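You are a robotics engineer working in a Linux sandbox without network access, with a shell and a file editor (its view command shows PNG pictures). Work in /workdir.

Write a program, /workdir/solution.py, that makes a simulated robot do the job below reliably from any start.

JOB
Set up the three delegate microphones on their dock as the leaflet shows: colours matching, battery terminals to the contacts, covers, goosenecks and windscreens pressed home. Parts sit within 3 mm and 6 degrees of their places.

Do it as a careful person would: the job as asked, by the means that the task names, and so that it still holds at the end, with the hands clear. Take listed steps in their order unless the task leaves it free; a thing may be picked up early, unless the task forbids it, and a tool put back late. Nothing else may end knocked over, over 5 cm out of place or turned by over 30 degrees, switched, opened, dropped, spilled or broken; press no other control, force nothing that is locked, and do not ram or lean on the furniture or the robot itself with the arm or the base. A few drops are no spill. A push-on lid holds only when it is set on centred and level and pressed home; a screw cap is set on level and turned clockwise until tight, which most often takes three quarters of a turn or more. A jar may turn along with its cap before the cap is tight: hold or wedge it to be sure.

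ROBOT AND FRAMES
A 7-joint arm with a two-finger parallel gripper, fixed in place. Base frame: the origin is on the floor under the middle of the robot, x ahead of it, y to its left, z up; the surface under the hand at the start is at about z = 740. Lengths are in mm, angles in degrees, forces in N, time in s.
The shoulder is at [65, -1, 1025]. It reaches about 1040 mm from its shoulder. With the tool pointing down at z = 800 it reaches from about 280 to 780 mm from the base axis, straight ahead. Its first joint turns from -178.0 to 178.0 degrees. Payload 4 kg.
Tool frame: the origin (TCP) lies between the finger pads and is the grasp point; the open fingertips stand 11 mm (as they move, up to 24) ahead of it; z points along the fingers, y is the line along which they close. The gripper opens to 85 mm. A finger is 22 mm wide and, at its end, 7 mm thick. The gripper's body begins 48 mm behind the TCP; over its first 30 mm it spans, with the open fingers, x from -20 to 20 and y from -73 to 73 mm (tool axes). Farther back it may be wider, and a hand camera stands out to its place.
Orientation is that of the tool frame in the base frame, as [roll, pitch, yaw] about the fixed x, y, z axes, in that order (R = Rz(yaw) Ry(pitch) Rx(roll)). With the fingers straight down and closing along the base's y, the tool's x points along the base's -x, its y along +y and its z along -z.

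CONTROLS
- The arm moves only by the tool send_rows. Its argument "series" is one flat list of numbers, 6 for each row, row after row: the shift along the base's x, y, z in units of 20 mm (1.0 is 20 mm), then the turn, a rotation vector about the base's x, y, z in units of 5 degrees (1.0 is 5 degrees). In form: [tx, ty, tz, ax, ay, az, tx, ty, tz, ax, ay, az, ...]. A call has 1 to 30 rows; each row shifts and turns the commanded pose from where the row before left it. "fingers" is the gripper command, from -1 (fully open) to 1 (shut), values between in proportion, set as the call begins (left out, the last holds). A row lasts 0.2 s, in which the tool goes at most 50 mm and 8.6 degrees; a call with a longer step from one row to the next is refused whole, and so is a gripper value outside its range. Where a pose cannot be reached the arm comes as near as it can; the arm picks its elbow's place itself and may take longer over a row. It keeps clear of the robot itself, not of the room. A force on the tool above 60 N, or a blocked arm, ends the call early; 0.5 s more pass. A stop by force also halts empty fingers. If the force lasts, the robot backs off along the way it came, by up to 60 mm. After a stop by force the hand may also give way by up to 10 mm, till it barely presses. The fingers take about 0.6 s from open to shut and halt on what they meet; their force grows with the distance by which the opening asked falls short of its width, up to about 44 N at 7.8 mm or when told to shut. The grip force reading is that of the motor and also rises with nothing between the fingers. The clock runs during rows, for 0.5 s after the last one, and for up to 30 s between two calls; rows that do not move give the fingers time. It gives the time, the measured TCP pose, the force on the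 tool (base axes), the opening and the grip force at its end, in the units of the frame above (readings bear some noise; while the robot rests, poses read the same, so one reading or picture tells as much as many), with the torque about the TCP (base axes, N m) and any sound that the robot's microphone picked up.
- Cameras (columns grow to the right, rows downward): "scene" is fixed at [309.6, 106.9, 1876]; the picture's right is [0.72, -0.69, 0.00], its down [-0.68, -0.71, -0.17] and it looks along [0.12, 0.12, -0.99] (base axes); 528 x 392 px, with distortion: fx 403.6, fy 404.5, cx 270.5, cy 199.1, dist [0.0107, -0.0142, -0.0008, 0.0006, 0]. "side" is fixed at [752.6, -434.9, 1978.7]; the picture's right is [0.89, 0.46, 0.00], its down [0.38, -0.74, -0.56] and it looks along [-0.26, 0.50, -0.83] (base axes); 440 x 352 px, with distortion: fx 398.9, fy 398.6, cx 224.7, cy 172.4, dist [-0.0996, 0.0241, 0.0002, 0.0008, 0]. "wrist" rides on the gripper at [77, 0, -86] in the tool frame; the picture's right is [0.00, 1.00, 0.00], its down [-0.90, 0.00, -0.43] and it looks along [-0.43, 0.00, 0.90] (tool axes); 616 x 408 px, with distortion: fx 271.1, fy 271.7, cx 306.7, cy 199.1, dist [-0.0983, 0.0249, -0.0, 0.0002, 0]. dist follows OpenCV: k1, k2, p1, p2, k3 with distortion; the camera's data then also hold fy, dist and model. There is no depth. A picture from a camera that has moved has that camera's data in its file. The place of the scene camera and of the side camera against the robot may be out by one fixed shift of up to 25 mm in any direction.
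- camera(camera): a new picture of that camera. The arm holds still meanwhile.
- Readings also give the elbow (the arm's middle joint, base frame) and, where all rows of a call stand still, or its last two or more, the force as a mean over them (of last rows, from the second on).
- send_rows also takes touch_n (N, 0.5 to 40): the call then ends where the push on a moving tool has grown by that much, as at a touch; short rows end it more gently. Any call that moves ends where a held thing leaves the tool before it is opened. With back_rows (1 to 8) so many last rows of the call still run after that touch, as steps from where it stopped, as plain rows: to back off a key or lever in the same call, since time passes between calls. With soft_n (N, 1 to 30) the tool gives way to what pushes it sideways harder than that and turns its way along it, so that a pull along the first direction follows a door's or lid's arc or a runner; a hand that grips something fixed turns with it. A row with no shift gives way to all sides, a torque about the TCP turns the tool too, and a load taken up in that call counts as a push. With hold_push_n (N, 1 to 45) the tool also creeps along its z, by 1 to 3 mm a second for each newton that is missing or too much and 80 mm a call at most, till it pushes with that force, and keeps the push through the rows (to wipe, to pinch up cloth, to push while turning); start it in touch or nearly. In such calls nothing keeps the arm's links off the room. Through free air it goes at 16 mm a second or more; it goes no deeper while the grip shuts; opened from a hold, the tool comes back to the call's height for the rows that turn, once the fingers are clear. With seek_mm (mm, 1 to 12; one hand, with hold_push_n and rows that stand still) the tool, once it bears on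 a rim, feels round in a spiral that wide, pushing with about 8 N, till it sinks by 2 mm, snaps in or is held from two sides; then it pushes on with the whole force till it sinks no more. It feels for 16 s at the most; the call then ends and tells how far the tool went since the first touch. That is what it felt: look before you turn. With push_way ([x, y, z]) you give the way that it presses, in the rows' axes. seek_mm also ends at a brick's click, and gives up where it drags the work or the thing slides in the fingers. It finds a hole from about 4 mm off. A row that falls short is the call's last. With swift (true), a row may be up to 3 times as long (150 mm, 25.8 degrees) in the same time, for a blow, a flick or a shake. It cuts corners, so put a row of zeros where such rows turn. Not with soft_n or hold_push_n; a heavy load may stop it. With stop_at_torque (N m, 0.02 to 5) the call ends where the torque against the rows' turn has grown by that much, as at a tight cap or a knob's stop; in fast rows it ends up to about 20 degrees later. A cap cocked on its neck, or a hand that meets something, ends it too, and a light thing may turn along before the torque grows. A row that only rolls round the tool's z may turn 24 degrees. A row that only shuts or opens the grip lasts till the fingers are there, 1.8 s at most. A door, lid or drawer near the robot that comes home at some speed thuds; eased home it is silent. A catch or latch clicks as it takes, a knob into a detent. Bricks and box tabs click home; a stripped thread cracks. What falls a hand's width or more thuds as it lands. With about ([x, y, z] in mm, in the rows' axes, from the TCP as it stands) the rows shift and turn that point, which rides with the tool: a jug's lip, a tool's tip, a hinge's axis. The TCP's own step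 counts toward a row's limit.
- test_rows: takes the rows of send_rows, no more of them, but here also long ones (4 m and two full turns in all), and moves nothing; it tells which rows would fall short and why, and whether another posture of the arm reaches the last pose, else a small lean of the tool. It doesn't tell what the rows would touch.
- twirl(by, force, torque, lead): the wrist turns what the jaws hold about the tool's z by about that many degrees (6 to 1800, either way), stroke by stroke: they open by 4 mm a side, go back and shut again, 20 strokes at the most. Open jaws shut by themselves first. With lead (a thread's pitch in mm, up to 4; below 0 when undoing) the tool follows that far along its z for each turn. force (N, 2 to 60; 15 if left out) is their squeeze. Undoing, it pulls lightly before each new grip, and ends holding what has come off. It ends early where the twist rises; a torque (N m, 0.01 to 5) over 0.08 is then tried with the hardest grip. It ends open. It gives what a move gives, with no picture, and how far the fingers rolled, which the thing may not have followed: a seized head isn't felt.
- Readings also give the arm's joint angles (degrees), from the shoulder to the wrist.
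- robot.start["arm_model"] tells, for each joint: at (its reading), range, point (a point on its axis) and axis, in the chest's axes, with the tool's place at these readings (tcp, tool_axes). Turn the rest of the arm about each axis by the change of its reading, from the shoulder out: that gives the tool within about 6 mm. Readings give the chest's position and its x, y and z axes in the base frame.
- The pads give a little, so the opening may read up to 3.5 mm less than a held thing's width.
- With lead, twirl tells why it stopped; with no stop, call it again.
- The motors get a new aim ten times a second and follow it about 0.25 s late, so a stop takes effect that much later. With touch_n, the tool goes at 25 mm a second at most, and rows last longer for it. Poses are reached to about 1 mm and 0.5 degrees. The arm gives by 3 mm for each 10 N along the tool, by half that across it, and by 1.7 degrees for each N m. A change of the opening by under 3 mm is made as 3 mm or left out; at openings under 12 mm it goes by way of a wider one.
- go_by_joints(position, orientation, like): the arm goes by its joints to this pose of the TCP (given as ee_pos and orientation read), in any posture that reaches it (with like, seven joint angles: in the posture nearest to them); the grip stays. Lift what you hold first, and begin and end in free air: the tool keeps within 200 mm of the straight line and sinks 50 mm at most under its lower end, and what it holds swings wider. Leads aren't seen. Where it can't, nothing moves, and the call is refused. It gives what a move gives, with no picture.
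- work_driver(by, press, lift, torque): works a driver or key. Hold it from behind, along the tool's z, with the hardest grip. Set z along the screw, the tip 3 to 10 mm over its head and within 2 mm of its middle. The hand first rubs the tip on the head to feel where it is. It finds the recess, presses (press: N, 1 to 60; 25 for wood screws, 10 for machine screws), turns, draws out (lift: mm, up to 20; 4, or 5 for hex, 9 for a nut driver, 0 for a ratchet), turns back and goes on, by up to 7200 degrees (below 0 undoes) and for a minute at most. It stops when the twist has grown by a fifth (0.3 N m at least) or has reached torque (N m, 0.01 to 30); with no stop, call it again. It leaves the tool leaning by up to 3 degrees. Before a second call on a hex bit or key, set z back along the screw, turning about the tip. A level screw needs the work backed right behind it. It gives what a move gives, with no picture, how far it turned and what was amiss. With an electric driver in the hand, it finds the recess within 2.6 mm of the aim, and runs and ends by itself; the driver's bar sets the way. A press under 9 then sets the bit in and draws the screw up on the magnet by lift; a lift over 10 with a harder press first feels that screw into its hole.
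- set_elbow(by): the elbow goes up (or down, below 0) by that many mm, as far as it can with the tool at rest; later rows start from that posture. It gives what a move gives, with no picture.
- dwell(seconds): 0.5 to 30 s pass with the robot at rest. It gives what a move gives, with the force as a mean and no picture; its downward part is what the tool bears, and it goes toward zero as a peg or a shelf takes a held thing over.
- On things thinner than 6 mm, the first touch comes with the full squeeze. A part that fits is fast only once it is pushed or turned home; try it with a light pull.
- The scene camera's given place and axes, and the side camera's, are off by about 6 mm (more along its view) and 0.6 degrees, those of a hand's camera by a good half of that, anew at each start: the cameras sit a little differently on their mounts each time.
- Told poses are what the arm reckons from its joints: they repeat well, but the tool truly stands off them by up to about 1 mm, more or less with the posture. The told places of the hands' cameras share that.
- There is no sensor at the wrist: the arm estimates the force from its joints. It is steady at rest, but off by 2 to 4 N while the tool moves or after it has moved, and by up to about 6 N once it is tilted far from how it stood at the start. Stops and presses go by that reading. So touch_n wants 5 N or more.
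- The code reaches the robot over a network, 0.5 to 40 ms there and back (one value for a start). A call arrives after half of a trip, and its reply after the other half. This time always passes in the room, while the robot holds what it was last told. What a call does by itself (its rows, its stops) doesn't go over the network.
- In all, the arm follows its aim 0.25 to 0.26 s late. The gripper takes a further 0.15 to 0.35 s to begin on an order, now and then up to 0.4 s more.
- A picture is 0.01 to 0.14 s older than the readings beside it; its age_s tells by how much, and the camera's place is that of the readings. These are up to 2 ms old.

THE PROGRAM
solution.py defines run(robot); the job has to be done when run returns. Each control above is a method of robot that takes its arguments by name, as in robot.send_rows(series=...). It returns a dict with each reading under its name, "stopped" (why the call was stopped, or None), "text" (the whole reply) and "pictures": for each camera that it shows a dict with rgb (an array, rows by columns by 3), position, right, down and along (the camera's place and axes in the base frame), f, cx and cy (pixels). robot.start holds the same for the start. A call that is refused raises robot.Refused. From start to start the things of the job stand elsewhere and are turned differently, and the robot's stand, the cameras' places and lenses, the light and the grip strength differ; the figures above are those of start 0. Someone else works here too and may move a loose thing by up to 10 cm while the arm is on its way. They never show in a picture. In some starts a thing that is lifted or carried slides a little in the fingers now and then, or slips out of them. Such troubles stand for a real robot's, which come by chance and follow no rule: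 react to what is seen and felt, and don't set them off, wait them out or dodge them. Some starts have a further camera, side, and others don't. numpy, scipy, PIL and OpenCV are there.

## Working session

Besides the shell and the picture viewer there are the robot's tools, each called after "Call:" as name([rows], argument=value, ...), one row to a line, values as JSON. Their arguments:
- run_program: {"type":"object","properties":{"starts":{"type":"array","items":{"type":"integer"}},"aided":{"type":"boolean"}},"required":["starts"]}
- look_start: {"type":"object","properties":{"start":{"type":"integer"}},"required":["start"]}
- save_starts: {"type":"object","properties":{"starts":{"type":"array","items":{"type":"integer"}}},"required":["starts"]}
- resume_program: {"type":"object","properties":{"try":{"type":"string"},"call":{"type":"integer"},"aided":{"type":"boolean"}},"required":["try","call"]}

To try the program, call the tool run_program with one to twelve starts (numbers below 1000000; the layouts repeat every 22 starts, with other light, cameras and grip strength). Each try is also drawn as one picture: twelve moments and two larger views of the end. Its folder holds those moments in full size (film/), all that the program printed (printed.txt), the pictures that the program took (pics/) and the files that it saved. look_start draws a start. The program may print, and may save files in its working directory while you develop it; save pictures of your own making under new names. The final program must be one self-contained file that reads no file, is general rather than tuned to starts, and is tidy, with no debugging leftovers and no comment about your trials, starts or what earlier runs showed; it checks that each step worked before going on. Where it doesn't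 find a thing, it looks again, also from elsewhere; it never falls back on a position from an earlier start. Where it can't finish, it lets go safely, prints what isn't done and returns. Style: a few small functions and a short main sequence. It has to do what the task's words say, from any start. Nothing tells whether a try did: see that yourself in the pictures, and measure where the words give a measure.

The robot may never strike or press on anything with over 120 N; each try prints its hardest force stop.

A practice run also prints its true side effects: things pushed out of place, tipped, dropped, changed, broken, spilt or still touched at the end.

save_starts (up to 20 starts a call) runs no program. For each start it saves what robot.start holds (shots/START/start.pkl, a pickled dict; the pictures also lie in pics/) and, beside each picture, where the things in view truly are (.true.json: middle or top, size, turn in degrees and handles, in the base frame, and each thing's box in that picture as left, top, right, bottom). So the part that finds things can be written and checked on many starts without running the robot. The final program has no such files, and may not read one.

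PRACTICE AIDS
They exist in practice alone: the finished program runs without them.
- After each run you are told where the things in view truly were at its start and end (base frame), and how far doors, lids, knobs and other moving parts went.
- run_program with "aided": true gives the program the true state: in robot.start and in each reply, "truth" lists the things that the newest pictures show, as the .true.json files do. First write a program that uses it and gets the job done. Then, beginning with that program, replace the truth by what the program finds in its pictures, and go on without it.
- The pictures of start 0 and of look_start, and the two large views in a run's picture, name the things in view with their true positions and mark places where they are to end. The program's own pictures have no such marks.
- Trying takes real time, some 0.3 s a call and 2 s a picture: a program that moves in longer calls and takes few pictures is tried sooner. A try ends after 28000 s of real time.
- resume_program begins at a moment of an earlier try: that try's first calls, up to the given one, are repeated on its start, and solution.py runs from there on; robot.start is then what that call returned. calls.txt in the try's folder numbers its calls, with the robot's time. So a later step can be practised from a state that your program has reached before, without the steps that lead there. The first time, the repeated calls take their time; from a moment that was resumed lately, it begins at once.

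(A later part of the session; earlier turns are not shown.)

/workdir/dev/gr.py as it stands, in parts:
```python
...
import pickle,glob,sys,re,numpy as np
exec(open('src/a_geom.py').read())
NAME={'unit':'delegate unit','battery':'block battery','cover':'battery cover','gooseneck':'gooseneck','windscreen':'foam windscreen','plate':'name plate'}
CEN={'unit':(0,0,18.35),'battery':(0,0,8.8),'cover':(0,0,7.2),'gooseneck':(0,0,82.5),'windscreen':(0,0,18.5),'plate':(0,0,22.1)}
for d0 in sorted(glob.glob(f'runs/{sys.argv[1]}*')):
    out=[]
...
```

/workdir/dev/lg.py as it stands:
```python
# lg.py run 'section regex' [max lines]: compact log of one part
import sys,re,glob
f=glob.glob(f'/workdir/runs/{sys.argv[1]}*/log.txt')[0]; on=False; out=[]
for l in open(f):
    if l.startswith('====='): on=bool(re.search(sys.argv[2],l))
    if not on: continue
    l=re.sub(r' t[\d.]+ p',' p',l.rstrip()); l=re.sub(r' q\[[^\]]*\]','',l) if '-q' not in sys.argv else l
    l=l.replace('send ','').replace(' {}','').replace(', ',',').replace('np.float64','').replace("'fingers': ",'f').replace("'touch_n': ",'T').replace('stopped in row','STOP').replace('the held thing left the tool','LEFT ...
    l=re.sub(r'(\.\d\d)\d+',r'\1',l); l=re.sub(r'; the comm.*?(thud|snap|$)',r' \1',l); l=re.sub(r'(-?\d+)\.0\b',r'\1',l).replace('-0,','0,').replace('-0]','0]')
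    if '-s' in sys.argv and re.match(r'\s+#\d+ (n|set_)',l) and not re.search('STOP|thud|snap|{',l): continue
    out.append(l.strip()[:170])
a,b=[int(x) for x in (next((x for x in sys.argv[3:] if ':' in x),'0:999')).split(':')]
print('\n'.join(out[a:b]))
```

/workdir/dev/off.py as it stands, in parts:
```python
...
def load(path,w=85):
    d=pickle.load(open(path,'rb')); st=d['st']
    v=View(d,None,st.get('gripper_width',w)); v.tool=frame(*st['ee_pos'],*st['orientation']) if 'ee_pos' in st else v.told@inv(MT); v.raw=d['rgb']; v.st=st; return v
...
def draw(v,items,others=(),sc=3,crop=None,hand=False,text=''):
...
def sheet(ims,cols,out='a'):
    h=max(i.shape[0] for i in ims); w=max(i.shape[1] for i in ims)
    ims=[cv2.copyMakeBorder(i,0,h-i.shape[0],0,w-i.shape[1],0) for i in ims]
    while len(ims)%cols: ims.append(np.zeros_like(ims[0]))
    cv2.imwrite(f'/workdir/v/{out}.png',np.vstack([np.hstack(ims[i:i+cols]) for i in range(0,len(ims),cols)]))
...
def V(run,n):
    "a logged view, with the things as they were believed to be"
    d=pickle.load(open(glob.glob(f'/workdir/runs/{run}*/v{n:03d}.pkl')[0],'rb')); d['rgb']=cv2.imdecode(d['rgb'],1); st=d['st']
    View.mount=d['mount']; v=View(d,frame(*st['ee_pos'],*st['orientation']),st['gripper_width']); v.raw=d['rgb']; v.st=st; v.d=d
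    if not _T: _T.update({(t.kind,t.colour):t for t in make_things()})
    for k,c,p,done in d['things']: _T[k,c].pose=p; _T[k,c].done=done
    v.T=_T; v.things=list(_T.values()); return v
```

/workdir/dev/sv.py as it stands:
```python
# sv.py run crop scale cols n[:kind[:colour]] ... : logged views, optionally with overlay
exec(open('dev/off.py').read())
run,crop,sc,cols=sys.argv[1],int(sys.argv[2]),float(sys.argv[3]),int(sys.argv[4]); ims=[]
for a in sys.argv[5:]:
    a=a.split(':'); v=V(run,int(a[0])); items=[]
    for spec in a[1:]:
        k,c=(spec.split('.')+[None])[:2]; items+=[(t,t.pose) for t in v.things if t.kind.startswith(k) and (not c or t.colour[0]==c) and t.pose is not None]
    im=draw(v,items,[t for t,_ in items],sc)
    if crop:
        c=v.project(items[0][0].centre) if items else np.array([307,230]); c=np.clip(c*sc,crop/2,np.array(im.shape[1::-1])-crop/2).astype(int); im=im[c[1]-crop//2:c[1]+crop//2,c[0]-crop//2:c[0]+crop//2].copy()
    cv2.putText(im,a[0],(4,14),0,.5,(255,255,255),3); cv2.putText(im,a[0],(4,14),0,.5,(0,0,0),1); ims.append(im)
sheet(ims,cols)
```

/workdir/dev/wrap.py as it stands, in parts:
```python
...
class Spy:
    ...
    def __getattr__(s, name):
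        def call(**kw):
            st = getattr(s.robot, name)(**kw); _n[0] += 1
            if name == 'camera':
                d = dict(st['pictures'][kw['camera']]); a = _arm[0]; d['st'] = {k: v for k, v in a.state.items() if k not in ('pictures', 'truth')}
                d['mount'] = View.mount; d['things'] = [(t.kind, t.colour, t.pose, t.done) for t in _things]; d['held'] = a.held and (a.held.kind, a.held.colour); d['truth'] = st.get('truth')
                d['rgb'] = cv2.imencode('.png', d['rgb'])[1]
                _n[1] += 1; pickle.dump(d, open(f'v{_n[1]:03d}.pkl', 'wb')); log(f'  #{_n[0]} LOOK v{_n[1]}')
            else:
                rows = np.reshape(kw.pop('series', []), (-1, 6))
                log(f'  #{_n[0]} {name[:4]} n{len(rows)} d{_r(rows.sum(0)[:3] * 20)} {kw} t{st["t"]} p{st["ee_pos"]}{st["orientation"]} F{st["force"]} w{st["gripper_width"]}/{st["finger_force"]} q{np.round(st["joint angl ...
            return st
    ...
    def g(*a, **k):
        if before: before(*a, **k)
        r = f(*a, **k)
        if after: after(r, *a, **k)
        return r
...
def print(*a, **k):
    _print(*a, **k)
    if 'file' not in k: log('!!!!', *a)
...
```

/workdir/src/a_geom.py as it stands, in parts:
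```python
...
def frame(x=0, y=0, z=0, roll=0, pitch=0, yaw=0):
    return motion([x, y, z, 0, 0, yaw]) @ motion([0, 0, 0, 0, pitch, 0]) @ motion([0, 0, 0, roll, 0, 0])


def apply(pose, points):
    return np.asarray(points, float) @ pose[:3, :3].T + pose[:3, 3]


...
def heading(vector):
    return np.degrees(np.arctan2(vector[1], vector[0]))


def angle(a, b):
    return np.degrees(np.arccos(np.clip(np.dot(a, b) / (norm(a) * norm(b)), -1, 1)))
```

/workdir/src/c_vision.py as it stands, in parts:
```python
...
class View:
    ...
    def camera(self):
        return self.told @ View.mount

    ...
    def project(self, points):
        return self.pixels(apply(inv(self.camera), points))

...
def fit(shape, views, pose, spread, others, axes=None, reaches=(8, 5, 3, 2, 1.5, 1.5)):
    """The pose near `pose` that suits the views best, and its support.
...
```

View /workdir/v/a.png

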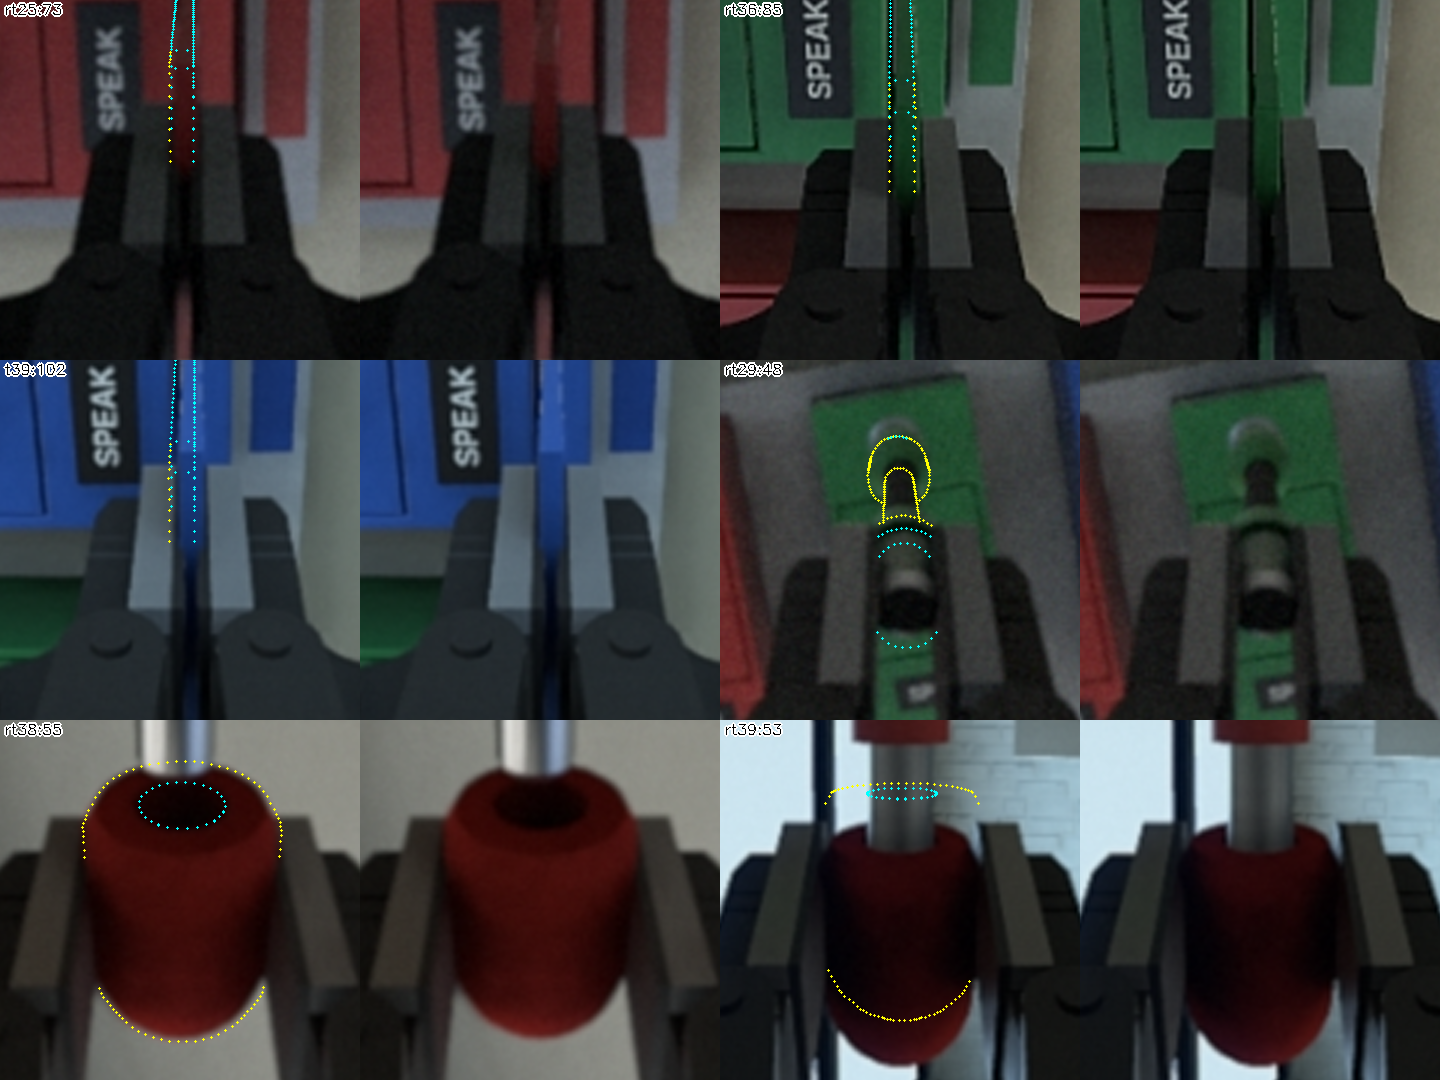

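```bash
cd /workdir && python dev/lg.py 014_start35 'windscreen .green' -q 0:16 | cut -c1-200; echo; python dev/lg.py 014_start36 'unit .green' -s; python dev/lg.py 014_start36 'unit .blue' -s | grep -v '^#.*LOOK' | cut -c1-150 | head -50; python - <<'EOF'
import pickle,glob
d=pickle.load(open('runs/014_start38/v055.pkl','rb')); print([t for t in d['truth'] if 'wind' in t['name'] or 'goose' in t['name']][:3])
EOF
```

```text
===== windscreen (green) call 336 cpu 94
PLAN windscreen (green) cost 3.9 gooseneck (green) axis 1 (0,0,18.5) open 46 tool [659.8,41.2,766.4,180,0,-44.4] -> [679.2,305.8,934,-148.8,89.9,-73.1]
#337 n1 d[0,0,0] {f-0.08} p[604.4,375.5,1016.1][179.8,0.1,109.5] F[1,0.3,-0.2] w46.4/0.1 q[35,58,1,19,-1,104,75]
#338 n30 d[48.3,-263,-143.7] p[652,112.3,873.2][179.2,1.9,-10.1] F[-2.4,-1,0.6] w46.4/0.1 q[21,51,23,62,-18,72,-10]
#339 n10 d[7.1,-71.2,-41.1] p[659.4,41.8,833][180,0.2,-44.1] F[-0.6,0.4,2.7] w46.4/0.1 q[18,53,30,69,-26,65,-31]
#340 LOOK v54
RECOG windscreen (green) True 0.58 moved [1.1,-0.2,-0.1,0,0,0.3]
#341 n1 d[1.5,-0.8,-1.8] p[661,40.6,830.6][-180,-0.3,-44.6] F[-1.4,1.3,3.1] w46.4/0.1 q[18,53,31,69,-26,65,-31]
#342 n13 d[-0.1,0.4,-64.4] {T10} p[660.5,40.9,765.1][179.9,0.2,-44.1] F[0.5,0.8,0.5] w46.4/0.1 q[17,58,28,71,-28,58,-30]
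#343 n1 d[0,0,0] {f0.43} p[661.3,41,766.3][179.9,0.2,-43.6] F[-0.3,0.9,1.4] w22.8/1.1 q[17,58,28,71,-28,58,-29]
#344 n1 d[0,0,0] {f0.24} p[661.4,41.1,765.3][179.9,0.2,-43.6] F[-0.6,0.5,1] w31.5/0 q[17,58,28,71,-28,58,-29]
#345 n1 d[0,0,0] {f0.43} p[661.5,41.2,765.5][179.9,0.2,-43.6] F[-0.5,0.6,1.2] w23.9/0 q[17,58,28,71,-28,58,-29]
#346 n2 d[0,0,25] p[660.9,40.7,790.9][-180,0.2,-43.6] F[-0.4,0.5,-0.6] w23.9/0.9 q[17,56,29,70,-27,61,-30]
#347 n28 d[18.6,266.2,187.3] p[679.8,307,977.8][161,90,-123.4] F[1,-0.2,-1.6] w23.9/0.1 q[-1,60,-3,85,-101,80,-33]
#348 LOOK v55
GRIP windscreen (green) True score 0.96 sup 0.64 moved [-0.1,0.5,0.4,-0.3,0,0]

===== unit (green) call 46 cpu 87
PLAN unit (green) cost 3.8 STAGE axis 0 (0,-30,18) open 78 tool [255.1,754,775.6,-180,-20,105] -> [293.4,506.8,775.8,180,-20,30]
#47 n1 d[0,0,0] {f-0.83} p[421.4,333.9,1012.7][-179.9,0.4,-58.4] F[-1.1,0.4,-0.3] w78.4/0
#50 LOOK v15
RECOG unit (green) True 0.91 moved [0.8,0.6,0.4,0,0,-0.4]
#52 n13 d[-1.5,7,-63.4] {T10} p[255.8,754,775.5][179.9,-19.9,104.5] F[0,1.8,-2.1] w78.4/0.1
#53 n1 d[0,0,0] {f1} p[255.6,754.4,775][-179.9,-19.6,104.4] F[0.1,1.5,-0.4] w58/37.8
PUTDOWN unit (green) [325,525,740,0,0,-60]
#56 n17 d[0,0,-24] {T8} p[292.8,505.7,773.8][-180,-19.7,30.1] F[0.2,2.5,-2.5] w58/37.6
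FELT unit (green) False off seat [-119.3,191.8,-15.3]
#57 n1 d[0,0,0] {f-0.62} p[292.9,505.9,772.9][-180,-19.7,30.1] F[-0.9,1.1,-0.2] w69.5/0.1
PLAN unit (green) cost 0 dock axis 0 (0,2,18) open 78 tool [326.7,526,773.2,180,0,30] -> [445.6,333.8,787,180,0,42.4]
#59 n1 d[0,0,0] {f-0.83} p[285.7,501.7,837.1][-179.9,-19.7,30.1] F[-1.4,0.7,-0.9] w78.4/0
#61 LOOK v16
RECOG unit (green) True 0.89 moved [-0.6,0.3,0.2,0,0,0.4]
#63 n14 d[0.1,0,-65.3] {T10} p[325.3,526.6,772.1][179.7,-0.1,30.6] F[-1.3,-0.5,-0.5] w78.4/0
#64 n1 d[0,0,0] {f1} p[325.4,526.4,772.3][179.7,-0.2,30.6] F[-2.4,0.4,-2] w58/37.7
#67 LOOK v17
GRIP unit (green) True score 0.96 sup 0.77 moved [0.5,-0.2,0.2,-0.1,0.4,-0.2]
HOST moved [0.9,-1.2,-0.1,0,0,0]
#69 LOOK v18
GRIP unit (green) True score 0.96 sup 0.76 moved [0,-0.2,0.2,0.1,0,0]
HOST moved [0.1,-0.2,0.3,0,0,0]
BROUGHT miss [-0.33,-0.23,0.81,-0.36,-0.11,-0.17]
#75 n10 d[0,0,-14.7] {T8} p[445.9,332.6,786.5][179.8,-0.4,42.7] F[-0.9,1.1,-3.5] w58/37.8 STOP 10: the force on the tool changed by as much as was asked
FELT unit (green) True off seat [0.4,0.1,0.9]
#76 n1 d[0,0,0] {f-0.62} p[445.9,332.8,786.7][179.8,-0.4,42.7] F[-1.1,0.8,-1] w69.5/0
#78 LOOK v19
HOME unit (green) True 0.89
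===== unit (blue) call 78 cpu 91
PLAN unit (blue) cost 0.1 dock axis 0 (0,2,18) open 78 tool [319.2,641.8,773.4,180,0,39.4] -> [510.5,262.2,787.1,-180,-0.1,42.3]
#79 n1 d[0,0,0] {f-0.83} p[445.4,333.2,850.8][179.8,-0.4,42.7] F[-0.9,1.5,-0.7] w78.4/0.1
RECOG unit (blue) True 0.89 moved [-1.1,-2.8,0,0,0,0]
#83 n14 d[-0.3,-0.3,-65.9] {T10} p[318.2,639,772.4][179.9,-0.1,38.9] F[-2.6,0.3,-0.9] w78.4/0.1
#84 n1 d[0,0,0] {f1} p[318,639.1,772.6][179.9,-0.1,38.9] F[-1,-0.4,-0.9] w58/37.2
#86 n24 d[191.5,-376.6,18.3] p[442.8,454,848.5][179.7,2.6,40.7] F[-0.5,-0.2,-2] w5.3/0.1 STOP 14: LEFT
!!!! unit (blue): it slipped in the fingers
!!!! unit (blue): it slipped in the fingers
#88 n1 d[0,0,0] {f0.74} p[442.6,454.1,868.6][179.6,2.7,40.8] F[-0.8,-0.4,-2.4] w10.9/0.1
#90 n1 d[0,0,0] {f-1} p[443.4,455,933.6][179.6,2.7,40.8] F[-0.7,0,-2.5] w85.2/0.1
RELOCATE unit (blue) [440,451.5,836.5,-2.9,-0.4,-49.2]
CAND unit (blue) ['0.95/0.84 [401,510,754,0,-29,-55]','0.94/0.84 [401,510,754,0,-29,-55]','0.94/0.84 [401,510,754,0,-29,-55]'] cpu 118
RELOCATED True [400.6,509.7,753.9,0.4,-29.4,-55.2]
PLAN unit (blue) cost 2.8 dock axis 0 (0,2,18) open 78 tool [392.9,524.1,782.8,150.6,0,34.8] -> [510.6,262.2,787.1,-180,0.3,42.3]
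#97 n1 d[0,0,0] {f-0.83} p[365.3,478.8,1013.5][-179.6,-0.2,159.8] F[0.4,1,-0.1] w78.4/0.1
RECOG unit (blue) True 0.88 moved [0.8,-1.8,0.1,0,0.1,-0.1]
#101 n13 d[5.6,-8.6,-62.8] {T10} p[393.3,521.7,782.5][150.6,0.3,34.7] F[-1.9,-1.6,0.6] w78.4/0
#102 n1 d[0,0,0] {f1} p[393.3,522,782.9][150.8,0.3,34.7] F[-3.2,-0.8,0.3] w58/37.3
GRIP unit (blue) True score 1.02 sup 0.79 moved [0,-0.4,-0.2,-0.4,0.3,0]
HOST moved [-0.2,1.4,0.3,0,0.1,-0.1]
GRIP unit (blue) True score 1.04 sup 0.80 moved [0.1,-0.3,0,0,0,0]
HOST moved [0.1,-0.2,0.3,0,0,0]
BROUGHT miss [0.25,0.08,-0.61,0.41,0,-0.06]
#112 n11 d[0,0,-16.1] {T8} p[509.6,263.7,787.9][179.9,0.3,42.3] F[-0.9,0.1,-1.9] w58/37.5 STOP 10: the force on the tool changed by as much as was ask
FELT unit (blue) True off seat [-0.1,0.1,0.6]
#113 n1 d[0,0,0] {f-0.62} p[509.6,263.7,788.1][179.9,0.2,42.3] F[-0.3,-0.4,-0.1] w69.5/0
HOME unit (blue) True 0.89
[{'name': 'gooseneck', 'centre': [481.0, 505.0, 857.0], 'size': [18.0, 18.0, 165.0], 'yaw': 59.0, 'tilt': 0, 'foot_top_z': [774.0, 939.0]}, {'name': 'foam windscreen', 'centre': [483.0, 505.0, 964.0], 'size': [26.0, 26.0, 37.0], 'yaw': 148.0, 'tilt': 0, 'foot_top_z': [945.0, 982.0]}, {'name': 'gooseneck', 'centre': [534.0, 426.0, 857.0], 'size': [18.0, 18.0, 165.0], 'yaw': 75.0, 'tilt': 0, 'foot_top_z': [774.0, 939.0]}]
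```

```bash
cd /workdir && python dev/lg.py 014_start35 'windscreen .green' -q 16:40 | cut -c1-230; cat > dev/tr.py <<'EOF'
# tr.py run name x y : changes of the true pose of the thing of that name near (x,y)
import pickle,glob,sys,numpy as np
last=None; at=np.array(sys.argv[3:5],float)
for f in sorted(glob.glob(f'runs/{sys.argv[1]}/v*.pkl')):
    d=pickle.load(open(f,'rb')); c=[t for t in d['truth'] if sys.argv[2] in t['name'] and np.linalg.norm(t['centre'][:2]-at)<(float(sys.argv[5]) if len(sys.argv)>5 else 30)]
    now=[(t['centre'],t['tilt']) for t in c]
    if c and now!=last: print(f[-7:-4],d['held'],now); last=now
EOF
python dev/tr.py 014_start36 unit 446 333
```

```text
HOST moved [-0.3,0.1,0.5,-0.2,-0.1,0]
#349 n2 d[-0.9,-0.2,-13.5] p[679.3,306.8,964.2][-23.2,89.9,52.5] F[1.8,-1.7,-2] w23.9/0.8 q[-1,62,-3,85,-101,80,-32]
#350 LOOK v56
GRIP windscreen (green) True score 0.91 sup 0.60 moved [0.2,-0.2,0.1,-0.2,0,0]
HOST moved [-0.3,0,0.2,0.1,0.3,0]
#351 n3 d[-0.1,0,-2.8] p[679.4,306.9,962.2][-29.2,89.9,46.5] F[0.8,-1.6,-2.3] w23.9/0.5 q[-1,62,-3,85,-101,80,-32]
BROUGHT miss [-0.2,-0.05,-0.81,0.53,0.02,-0.06]
#352 n7 d[0,0,-9.5] {T8} p[679.5,307,951.3][157.1,90,-127.2] F[0.2,-2.1,-0.7] w23.9/1 q[-1,63,-3,85,-101,80,-31]
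FELT windscreen (green) False off seat [0.3,0.1,16.9]
#353 LOOK v57
GRIP windscreen (green) True score 0.91 sup 0.63 moved [-0.3,0.1,0.1,-0.2,0.1,0]
#354 n7 d[0,0,-9.5] {T8} p[679.4,306.5,942.1][-21.6,90,54] F[0.3,-2.3,0] w23.9/0.4 q[-1,64,-3,84,-101,80,-30]
FELT windscreen (green) False off seat [-0.1,-0.3,7.7]
#355 LOOK v58
GRIP windscreen (green) True score 0.89 sup 0.61 moved [0.2,0.1,-0.1,-0.1,0.1,0]
#356 n1 d[0,0,0] {f0.17} p[678.9,306.9,942.2][155.7,90,-128.6] F[0.5,-2.3,-0.6] w35/0.2 q[-1,64,-3,84,-101,80,-30]
#357 n5 d[-6.2,-24.2,40] p[671.9,281.9,982][-24.2,90,51.5] F[1.7,-3,-3.2] w35/0 q[-4,59,-3,87,-99,81,-33]
#358 n1 d[0,0,0] {f1} p[672.8,282.9,982][154.2,90,-130.1] F[1.8,-2.6,-2.8] w0/34.4 q[-3,59,-2,87,-99,82,-33]
#359 n30 d[-125.8,14.3,20.6] p[547.5,296.8,1002.1][157.2,4.5,-107.6] F[-1,-0.2,-0.2] w0/34.2 q[29,52,23,40,-34,108,-124]
#360 n8 d[135.4,22,4.4] p[662.8,308.5,1005.4][-180,0.4,-122.8] F[-2,1.3,2.1] w0/34.6 q[28,65,30,3,-30,112,-149]
#361 n5 d[19.6,10.7,1.7] p[661.7,308,1006.4][-179.9,0.1,-122.9] F[-1.7,-0.3,1.3] w0/34.2 q[28,65,31,2,-31,112,-149]
#362 n5 d[20.7,11.2,0.7] p[661.3,308.9,1007.3][-179.7,0.1,-122.8] F[0.1,1,1.4] w0/34.5 q[28,65,41,2,-40,113,-149]
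#363 set_ n0 d[0,0,0] {'by': 200} p[661.3,308.9,1007.4][-179.7,0.1,-122.8] F[0.1,1,1.4] w0/34 q[28,65,41,2,-40,113,-149]
!!!! windscreen (green): a place is out of reach
017 ('unit', 'green') [([445.0, 333.0, 801.0], 0)]
018 ('unit', 'green') [([445.0, 331.0, 787.0], 0)]
019 None [([446.0, 332.0, 772.0], 0)]
043 None [([445.0, 332.0, 772.0], 0)]
052 None [([445.0, 333.0, 772.0], 0)]
087 None [([444.0, 332.0, 772.0], 0)]
095 ('plate', 'green') [([458.0, 316.0, 793.0], 21)]
096 ('plate', 'green') [([458.0, 318.0, 778.0], 14)]
097 ('plate', 'green') [([459.0, 318.0, 778.0], 14)]
098 ('plate', 'green') [([459.0, 319.0, 778.0], 14)]
102 None [([458.0, 319.0, 778.0], 14)]
106 ('plate', 'green') [([459.0, 319.0, 778.0], 14)]
109 ('plate', 'green') [([458.0, 319.0, 778.0], 14)]
117 ('plate', 'green') [([458.0, 319.0, 778.0], 13)]
118 None [([458.0, 320.0, 778.0], 13)]
126 ('plate', 'green') [([457.0, 320.0, 778.0], 13)]
127 ('plate', 'green') [([458.0, 320.0, 778.0], 13)]
136 ('plate', 'green') [([457.0, 320.0, 778.0], 13)]
146 ('plate', 'green') [([456.0, 320.0, 778.0], 13)]
149 None [([456.0, 321.0, 778.0], 12)]
155 None [([456.0, 322.0, 778.0], 12)]
168 ('plate', 'green') [([456.0, 321.0, 778.0], 12)]
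169 None [([455.0, 321.0, 778.0], 12)]
187 ('plate', 'green') [([455.0, 322.0, 778.0], 12)]
188 ('plate', 'green') [([453.0, 321.0, 778.0], 12)]
```

```bash
cd /workdir && python dev/lg.py 014_start39 'windscreen .red' -s 0:42 | cut -c1-170; python dev/tr.py 014_start39 windscreen 446 276; python dev/tr.py 014_start39 gooseneck 446 276;  python dev/sv.py 014_start39 420 2 4 51:w.r:g.r 52:w.r:g.r 53:w.r:g.r 54:w.r:g.r 55:w.r:g.r 57:g.r 58:g.r 59:g.r
```

```text
===== windscreen (red) call 310 cpu 93
PLAN windscreen (red) cost 3.6 gooseneck (red) axis 1 (0,0,18.5) open 46 tool [785.6,208.7,768.6,180,-20,57.8] -> [455.3,262,938.1,-179.4,70.3,-56.6]
#311 n1 d[0,0,0] {f-0.08} p[344.8,435.5,1002.9][179.7,-0.1,42.9] F[-2,-1.4,-2.4] w46.4/0
#313 LOOK v49
RECOG windscreen (red) True 0.52 moved [0.8,-2.5,-0.1,0,0,-2.2]
#315 n13 d[4,6.2,-64.4] {T10} p[786.1,207.7,768.6][-179.9,-20,55.6] F[-0.9,-0.6,1.2] w46.4/0.1
#316 n1 d[0,0,0] {f0.43} p[785.6,207.5,768.2][-179.9,-20,55.6] F[-1.1,-1.3,0.5] w23.9/0.4
#319 LOOK v50
GRIP windscreen (red) True score 1.03 sup 0.85 moved [-0.6,0.1,0.7,-0.2,-0.3,0]
HOST moved [-0.5,0.2,0.6,-0.7,-0.7,0]
#321 LOOK v51
GRIP windscreen (red) True score 1.07 sup 0.86 moved [-0.3,0.5,0.1,-0.2,-0.2,0]
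HOST moved [-0.2,0.1,0.1,-0.3,-0.1,0]
BROUGHT miss [0.41,-0.83,-0.74,0.05,0.07,-0.22]
#327 n7 d[0,0,-9.5] {T8} p[453.4,264.8,954.8][-179.6,69.5,-56.6] F[-0.8,0.8,0.6] w23.9/0.2
FELT windscreen (red) False off seat [-0.2,0.4,17.6]
#328 LOOK v52
GRIP windscreen (red) True score 0.75 sup 0.62 moved [-1.3,2,1.2,0.2,0.1,0]
#329 n7 d[0,0,-9.5] {T8} p[453.3,264.6,944.9][-179.8,69.5,-56.8] F[-1.9,1.9,-0.3] w23.9/0.7
FELT windscreen (red) False off seat [-1.7,2.2,8.9]
#330 LOOK v53
GRIP windscreen (red) True score 0.80 sup 0.61 moved [-0.2,0.7,8.3,-0.5,-0.4,0]
#333 LOOK v54
GRIP windscreen (red) True score 0.75 sup 0.55 moved [-0.2,-0.3,-0.5,0.4,0.2,0]
HOST moved [0,0,0,0.1,0,0]
BROUGHT miss [-0.16,-0.45,-0.46,-0.44,-0.16,0.26]
#339 n7 d[0,0,-9.5] {T8} p[455.6,261.7,946.1][-179.3,70.2,-56.8] F[-1.9,0.2,1.8] w23.6/0.7
FELT windscreen (red) False off seat [0.3,0.3,18.2]
#340 LOOK v55
GRIP windscreen (red) False score 0.28 sup 0.13 moved [0,0,0,0,0,0]
!!!! windscreen (red): it was pushed out of the fingers
#341 LOOK v56
GRIP windscreen (red) False score 0.30 sup 0.15 moved [0,0,0,0,0,0]
#342 n1 d[0,0,0] {f0.18} p[455.5,261.7,945.8][-179.4,70.2,-56.9] F[-1.8,0.3,0.7] w35/0
#344 n1 d[0,0,0] {f-1} p[468.3,241.3,994.1][-179.3,70.1,-56.8] F[-0.9,0.7,-1.9] w84.7/0.1
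RELOCATE windscreen (red) [444.5,278.1,932.8,-0.5,0.4,122.6]
#346 LOOK v57
#348 LOOK v58
#350 LOOK v59
CAND windscreen (red) ['0.40/0.43 [450,275,934,-8,-10,126]','0.27/0.36 [664,126,785,177,40,-10]','0.27/0.38 [648,149,764,-1,22,-126]'] cpu 106
#352 LOOK v60
#354 LOOK v61
050 ('windscreen', 'red') [([446.0, 275.0, 977.0], 1)]
051 ('windscreen', 'red') [([445.0, 277.0, 963.0], 1)]
052 ('windscreen', 'red') [([444.0, 279.0, 952.0], 11)]
053 ('windscreen', 'red') [([445.0, 277.0, 949.0], 6)]
054 ('windscreen', 'red') [([448.0, 274.0, 961.0], 4)]
055 ('windscreen', 'red') [([452.0, 267.0, 949.0], 36)]
041 ('gooseneck', 'red') [([445.0, 274.0, 891.0], 1)]
042 ('gooseneck', 'red') [([445.0, 275.0, 877.0], 0)]
043 None [([446.0, 276.0, 857.0], 0)]
```

View /workdir/v/a.png

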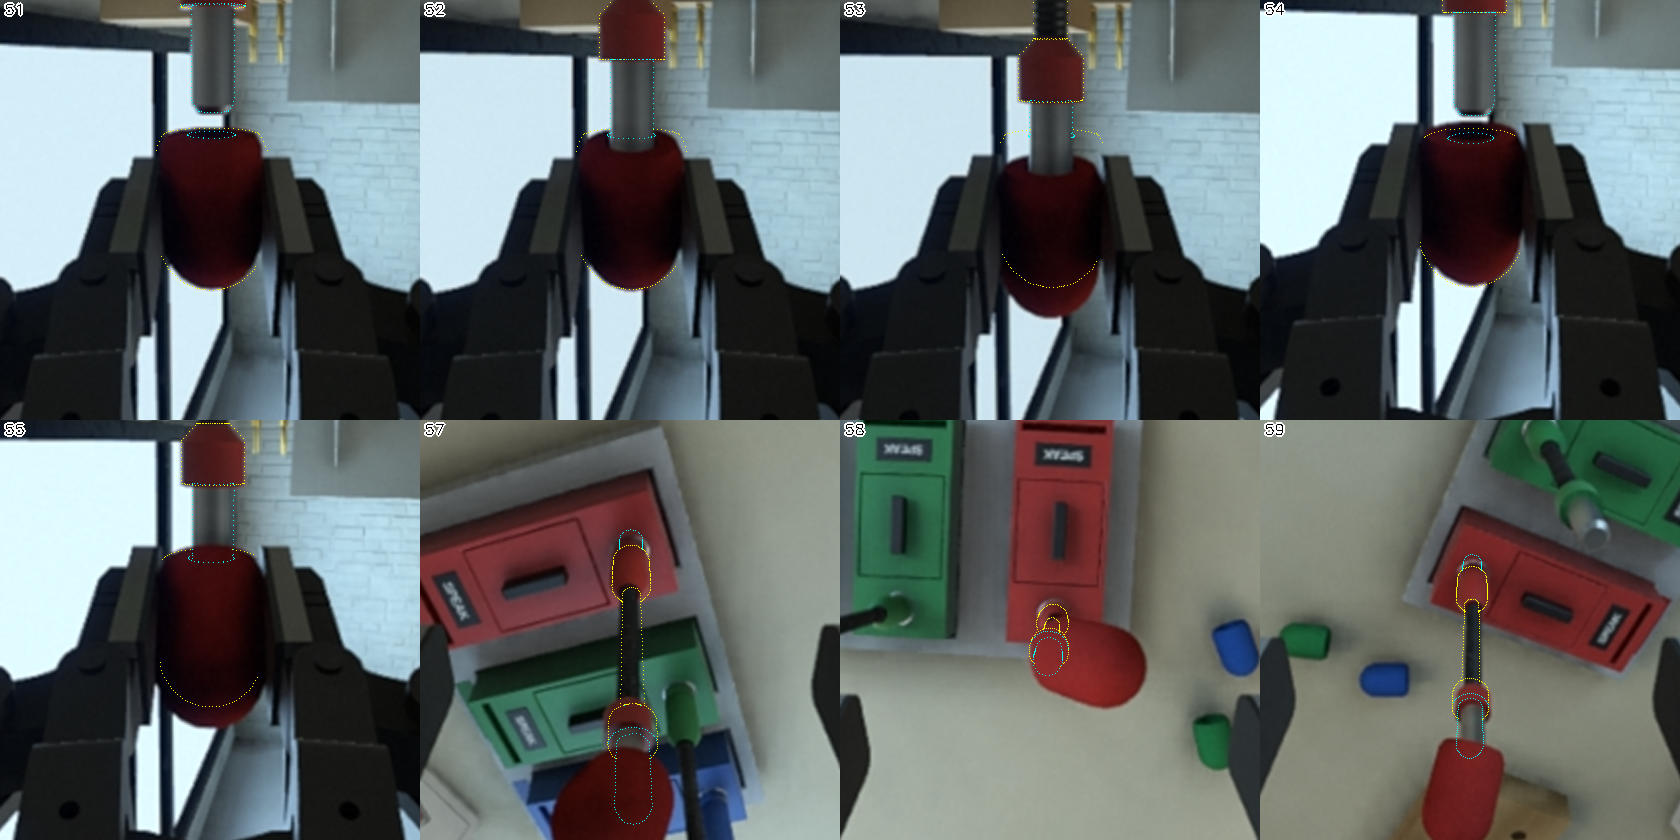

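```bash
cd /workdir && cat > dev/ws.py <<'EOF'
import pickle,glob,sys,re,numpy as np
exec(open('src/a_geom.py').read())
for d0 in sorted(glob.glob(f'runs/{sys.argv[1]}*')):
    out={}
    for f in sorted(glob.glob(d0+'/v*.pkl')):
        d=pickle.load(open(f,'rb'))
        if not d['held'] or d['held'][0]!='windscreen' or d['held'][1]=='blue': continue
        c=d['held'][1]; p=[t[2] for t in d['things'] if t[:2]==('windscreen',c)][0]; cen=apply(p,(0,0,18.5))
        t=min((t for t in d['truth'] if 'wind' in t['name']),key=lambda t:norm(cen-t['centre'])); g=min((t for t in d['truth'] if 'goose' in t['name']),key=lambda t:norm(cen-t['centre']))
        tool=frame(*d['st']['ee_pos'],*d['st']['orientation']); u=tool[:2,2]/norm(tool[:2,2]); e=np.subtract(t['centre'],g['centre'])
        if cen[2]>970: out[c]=out.get(c,'')+' L%.0f%s'%(angle(tool[:3,2],[0,0,-1]),'^' if tool[2,0]>0 else ''); continue
        if len(out.get(c,''))<90: out[c]=out.get(c,'')+' %.0f(%.1f,%.1f)%s'%(e[2]-77,e[:2]@u,e[:2]@[-u[1],u[0]],'t%d'%t['tilt'] if t['tilt']>2 else '')
    print(d0[5:],out)
EOF
python dev/ws.py 013; python dev/ws.py 014
```

```text
013_start22 {'red': ' L90 28(0.5,1.3) 16(-0.4,0.9) 8(-0.4,0.9)', 'green': ' L90 29(1.7,1.5) 20(-0.3,1.0)'}
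013_start23 {'red': ' L90 29(2.2,0.1) 16(0.9,0.5)t5 9(0.0,0.0)t4', 'green': ' L90 27(0.3,-0.9) 20(0.9,0.3)t4'}
013_start25 {'red': ' L90 28(1.0,1.7)'}
013_start26 {'red': ' L90 29(1.8,1.4) 16(0.0,0.0) 9(0.0,0.0)', 'green': ' L100 29(-0.2,1.4)'}
013_start27 {'red': ' L90 29(0.6,-1.9) 24(1.9,-2.5) 24(1.9,-2.5)', 'green': ' L90 29(3.3,1.5)'}
013_start28 {}
013_start29 {'red': ' L90 30(2.1,0.6) 20(3.1,0.5)t10 15(2.1,0.6)t11', 'green': ' L90 29(0.7,1.9)t5'}
013_start30 {'red': ' L90 29(0.9,0.3) 17(1.9,0.7)t5 9(0.9,0.3)t4', 'green': ' L70 29(1.0,0.1) 20(0.0,0.0)'}
013_start31 {'red': ' L90 28(1.3,1.8)', 'green': ' L90 28(1.9,0.6)'}
013_start32 {'green': ' L90 30(2.4,1.9)'}
013_start33 {'red': ' L90 30(0.9,-0.4) 16(1.8,-0.8)t7 9(1.3,0.5)t4', 'green': ' L80 28(0.5,0.8)'}
013_start34 {'red': ' L90 31(0.8,0.6) 18(1.7,1.1)t5 10(0.8,0.6)t3', 'green': ' L100 31(1.7,1.4)'}
014_start25 {'red': ' L90 29(0.5,0.9) 18(2.7,0.7)t8 9(1.4,0.4)t3', 'green': ' L90 29(1.3,1.5) 17(0.6,0.8)t3 8(0.6,0.8)t3'}
014_start29 {'red': ' L90 30(0.0,0.0) 17(1.0,-0.2) 8(1.0,-0.2)', 'green': ' L90 29(-0.9,0.4) 17(0.0,0.0) 6(0.0,0.0)t3'}
014_start32 {'red': ' L80 29(2.2,0.4) 18(1.4,-0.2)t6 8(1.4,-0.2)t4', 'green': ' L90 30(0.0,0.0) 18(1.4,0.3) 7(1.4,0.3)t3'}
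014_start35 {'red': ' L90 30(0.9,0.4) 18(0.9,0.4) 7(0.9,0.4)t3', 'green': ' L90 30(1.0,0.2) 17(0.7,1.2)t3 8(1.2,-0.7)t4 L20 31(-1.3,0.5) 18(-0.4,0.9) 9(-0.4,0.9) L20 L20 L19 L20 L20'}
014_start36 {'red': ' L90 31(0.0,0.0) 18(1.0,0.1) 8(1.0,0.1)', 'green': ' L90 30(1.0,0.3) 18(1.3,-0.7)t3 7(1.0,0.3)t4'}
014_start37 {'red': ' L90 29(0.9,0.4) 17(0.9,0.4) 7(0.0,0.0)', 'green': ' L90 30(1.0,0.2) 17(1.0,0.2) 7(0.0,0.0)'}
014_start38 {'red': ' L90 30(1.9,0.6) 30(1.9,0.6)', 'green': ' L70 30(0.0,0.0) 16(1.0,-0.1)t3 6(0.1,1.0)t3'}
014_start39 {'red': ' L70 29(1.4,0.3) 18(3.6,0.0)t11 15(1.4,0.3)t6 27(-2.8,-0.6)t4 15(-10.8,-0.2)t36 15(-10.8,-0.2)t36', 'green': ' L90 29(1.0,-0.0) 17(1.0,-0.0) 8(1.0,-0.0)'}
```

```bash
cd /workdir && cat > /tmp/p.py <<'EOF'
import pickle,glob,sys,re,numpy as np
exec(open('src/a_geom.py').read()); np.set_printoptions(precision=2,suppress=True)
for pre in ('013','014'):
  R=[]
  for d0 in sorted(glob.glob(f'runs/{pre}*')):
    seen={}
    for f in sorted(glob.glob(d0+'/v*.pkl')):
        d=pickle.load(open(f,'rb'))
        if not d['held'] or d['held'][0]!='windscreen' or d['held'][1]=='blue': continue
        c=d['held'][1]; seen[c]=seen.get(c,0)+1
        if seen[c]>2: continue
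        P={t[:2]:t[2] for t in d['things']}; cen=apply(P['windscreen',c],(0,0,18.5)); gc=apply(P['gooseneck',c],(0,0,160))
        t=min((t for t in d['truth'] if 'wind' in t['name']),key=lambda t:norm(cen-t['centre'])); g=min((t for t in d['truth'] if 'goose' in t['name']),key=lambda t:norm(cen-t['centre']))
        tool=frame(*d['st']['ee_pos'],*d['st']['orientation']); u=tool[:2,2]/norm(tool[:2,2]); M=np.array([[*u,0],[-u[1],u[0],0],[0,0,1]])
        R.append([seen[c],*M@(t['centre']-cen),*M@(np.array(g['centre'])+[0,0,77.5]-gc)])
  R=np.array(R)
  for k in (1,2): r=R[R[:,0]==k][:,1:]; r=r[np.abs(r).max(1)<5]; print(pre,k,len(r),'true-belief mean',r.mean(0),'sd',r.std(0),'rel',(r[:,:3]-r[:,3:]).mean(0),(r[:,:3]-r[:,3:]).std(0))
EOF
python /tmp/p.py
```

```text
013 1 20 true-belief mean [ 0.37 -0.02 -0.45  0.11 -0.37 -0.36] sd [1.14 0.38 0.78 0.62 0.61 0.45] rel [ 0.27  0.36 -0.09] [1.05 0.66 0.91]
013 2 20 true-belief mean [ 0.12  0.49 -0.56 -0.85 -0.38 -0.52] sd [0.86 0.64 0.71 0.81 0.53 0.37] rel [ 0.97  0.87 -0.04] [0.72 0.8  0.73]
014 1 16 true-belief mean [ 0.28  0.21 -0.21 -0.15 -0.51 -0.16] sd [0.73 0.7  0.94 0.88 0.39 0.73] rel [ 0.43  0.72 -0.06] [1.08 0.79 0.8 ]
014 2 16 true-belief mean [-0.52 -0.09 -0.34 -1.23 -0.58 -0.24] sd [0.75 0.64 0.7  0.71 0.64 0.6 ] rel [ 0.72  0.49 -0.09] [0.84 0.44 0.56]
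```

```bash
cd /workdir && cat > /tmp/p.py <<'EOF'
exec(open('dev/off.py').read())
ims=[]
for d0 in sorted(glob.glob('runs/014*'))[:6]:
    for f in sorted(glob.glob(d0+'/v*.pkl')):
        d=pickle.load(open(f,'rb'))
        if d['held']==('windscreen','green'): break
    v=V(d0[5:],int(f[-7:-4])); g=v.T['gooseneck','green']; w=v.T['windscreen','green']
    pose,s=fit(g.shape,[v],g.pose,(0.01,1,0.01,.01,.01,.01),[w],frame(*g.centre,yaw=heading(v.tool[:3,2])),(5,3,2,1.5,1.5))
    im=draw(v,[(g,pose),(w,w.pose)],[],6); c=(v.project(apply(pose,(0,0,168)))*6).astype(int)
    ims.append(im[max(0,c[1]-520):c[1]+560,c[0]-130:c[0]+130][::-1].copy())
    print(d0,s,v.camera[:3,3]-apply(pose,(0,0,165)))
sheet(ims,6)
EOF
python /tmp/p.py
```

```text
runs/014_start25 0.39759036144578314 [-80.09 -64.87 -37.87]
runs/014_start29 0.4350282485875706 [-90.26 -36.91 -37.97]
runs/014_start32 0.8711656441717791 [-81.52 -55.23 -38.59]
runs/014_start35 0.49382716049382713 [-25.43 -96.25 -41.46]
runs/014_start36 0.7666666666666667 [-31.31 -95.29 -35.14]
runs/014_start37 0.398876404494382 [-19.82 -96.53 -34.84]
```

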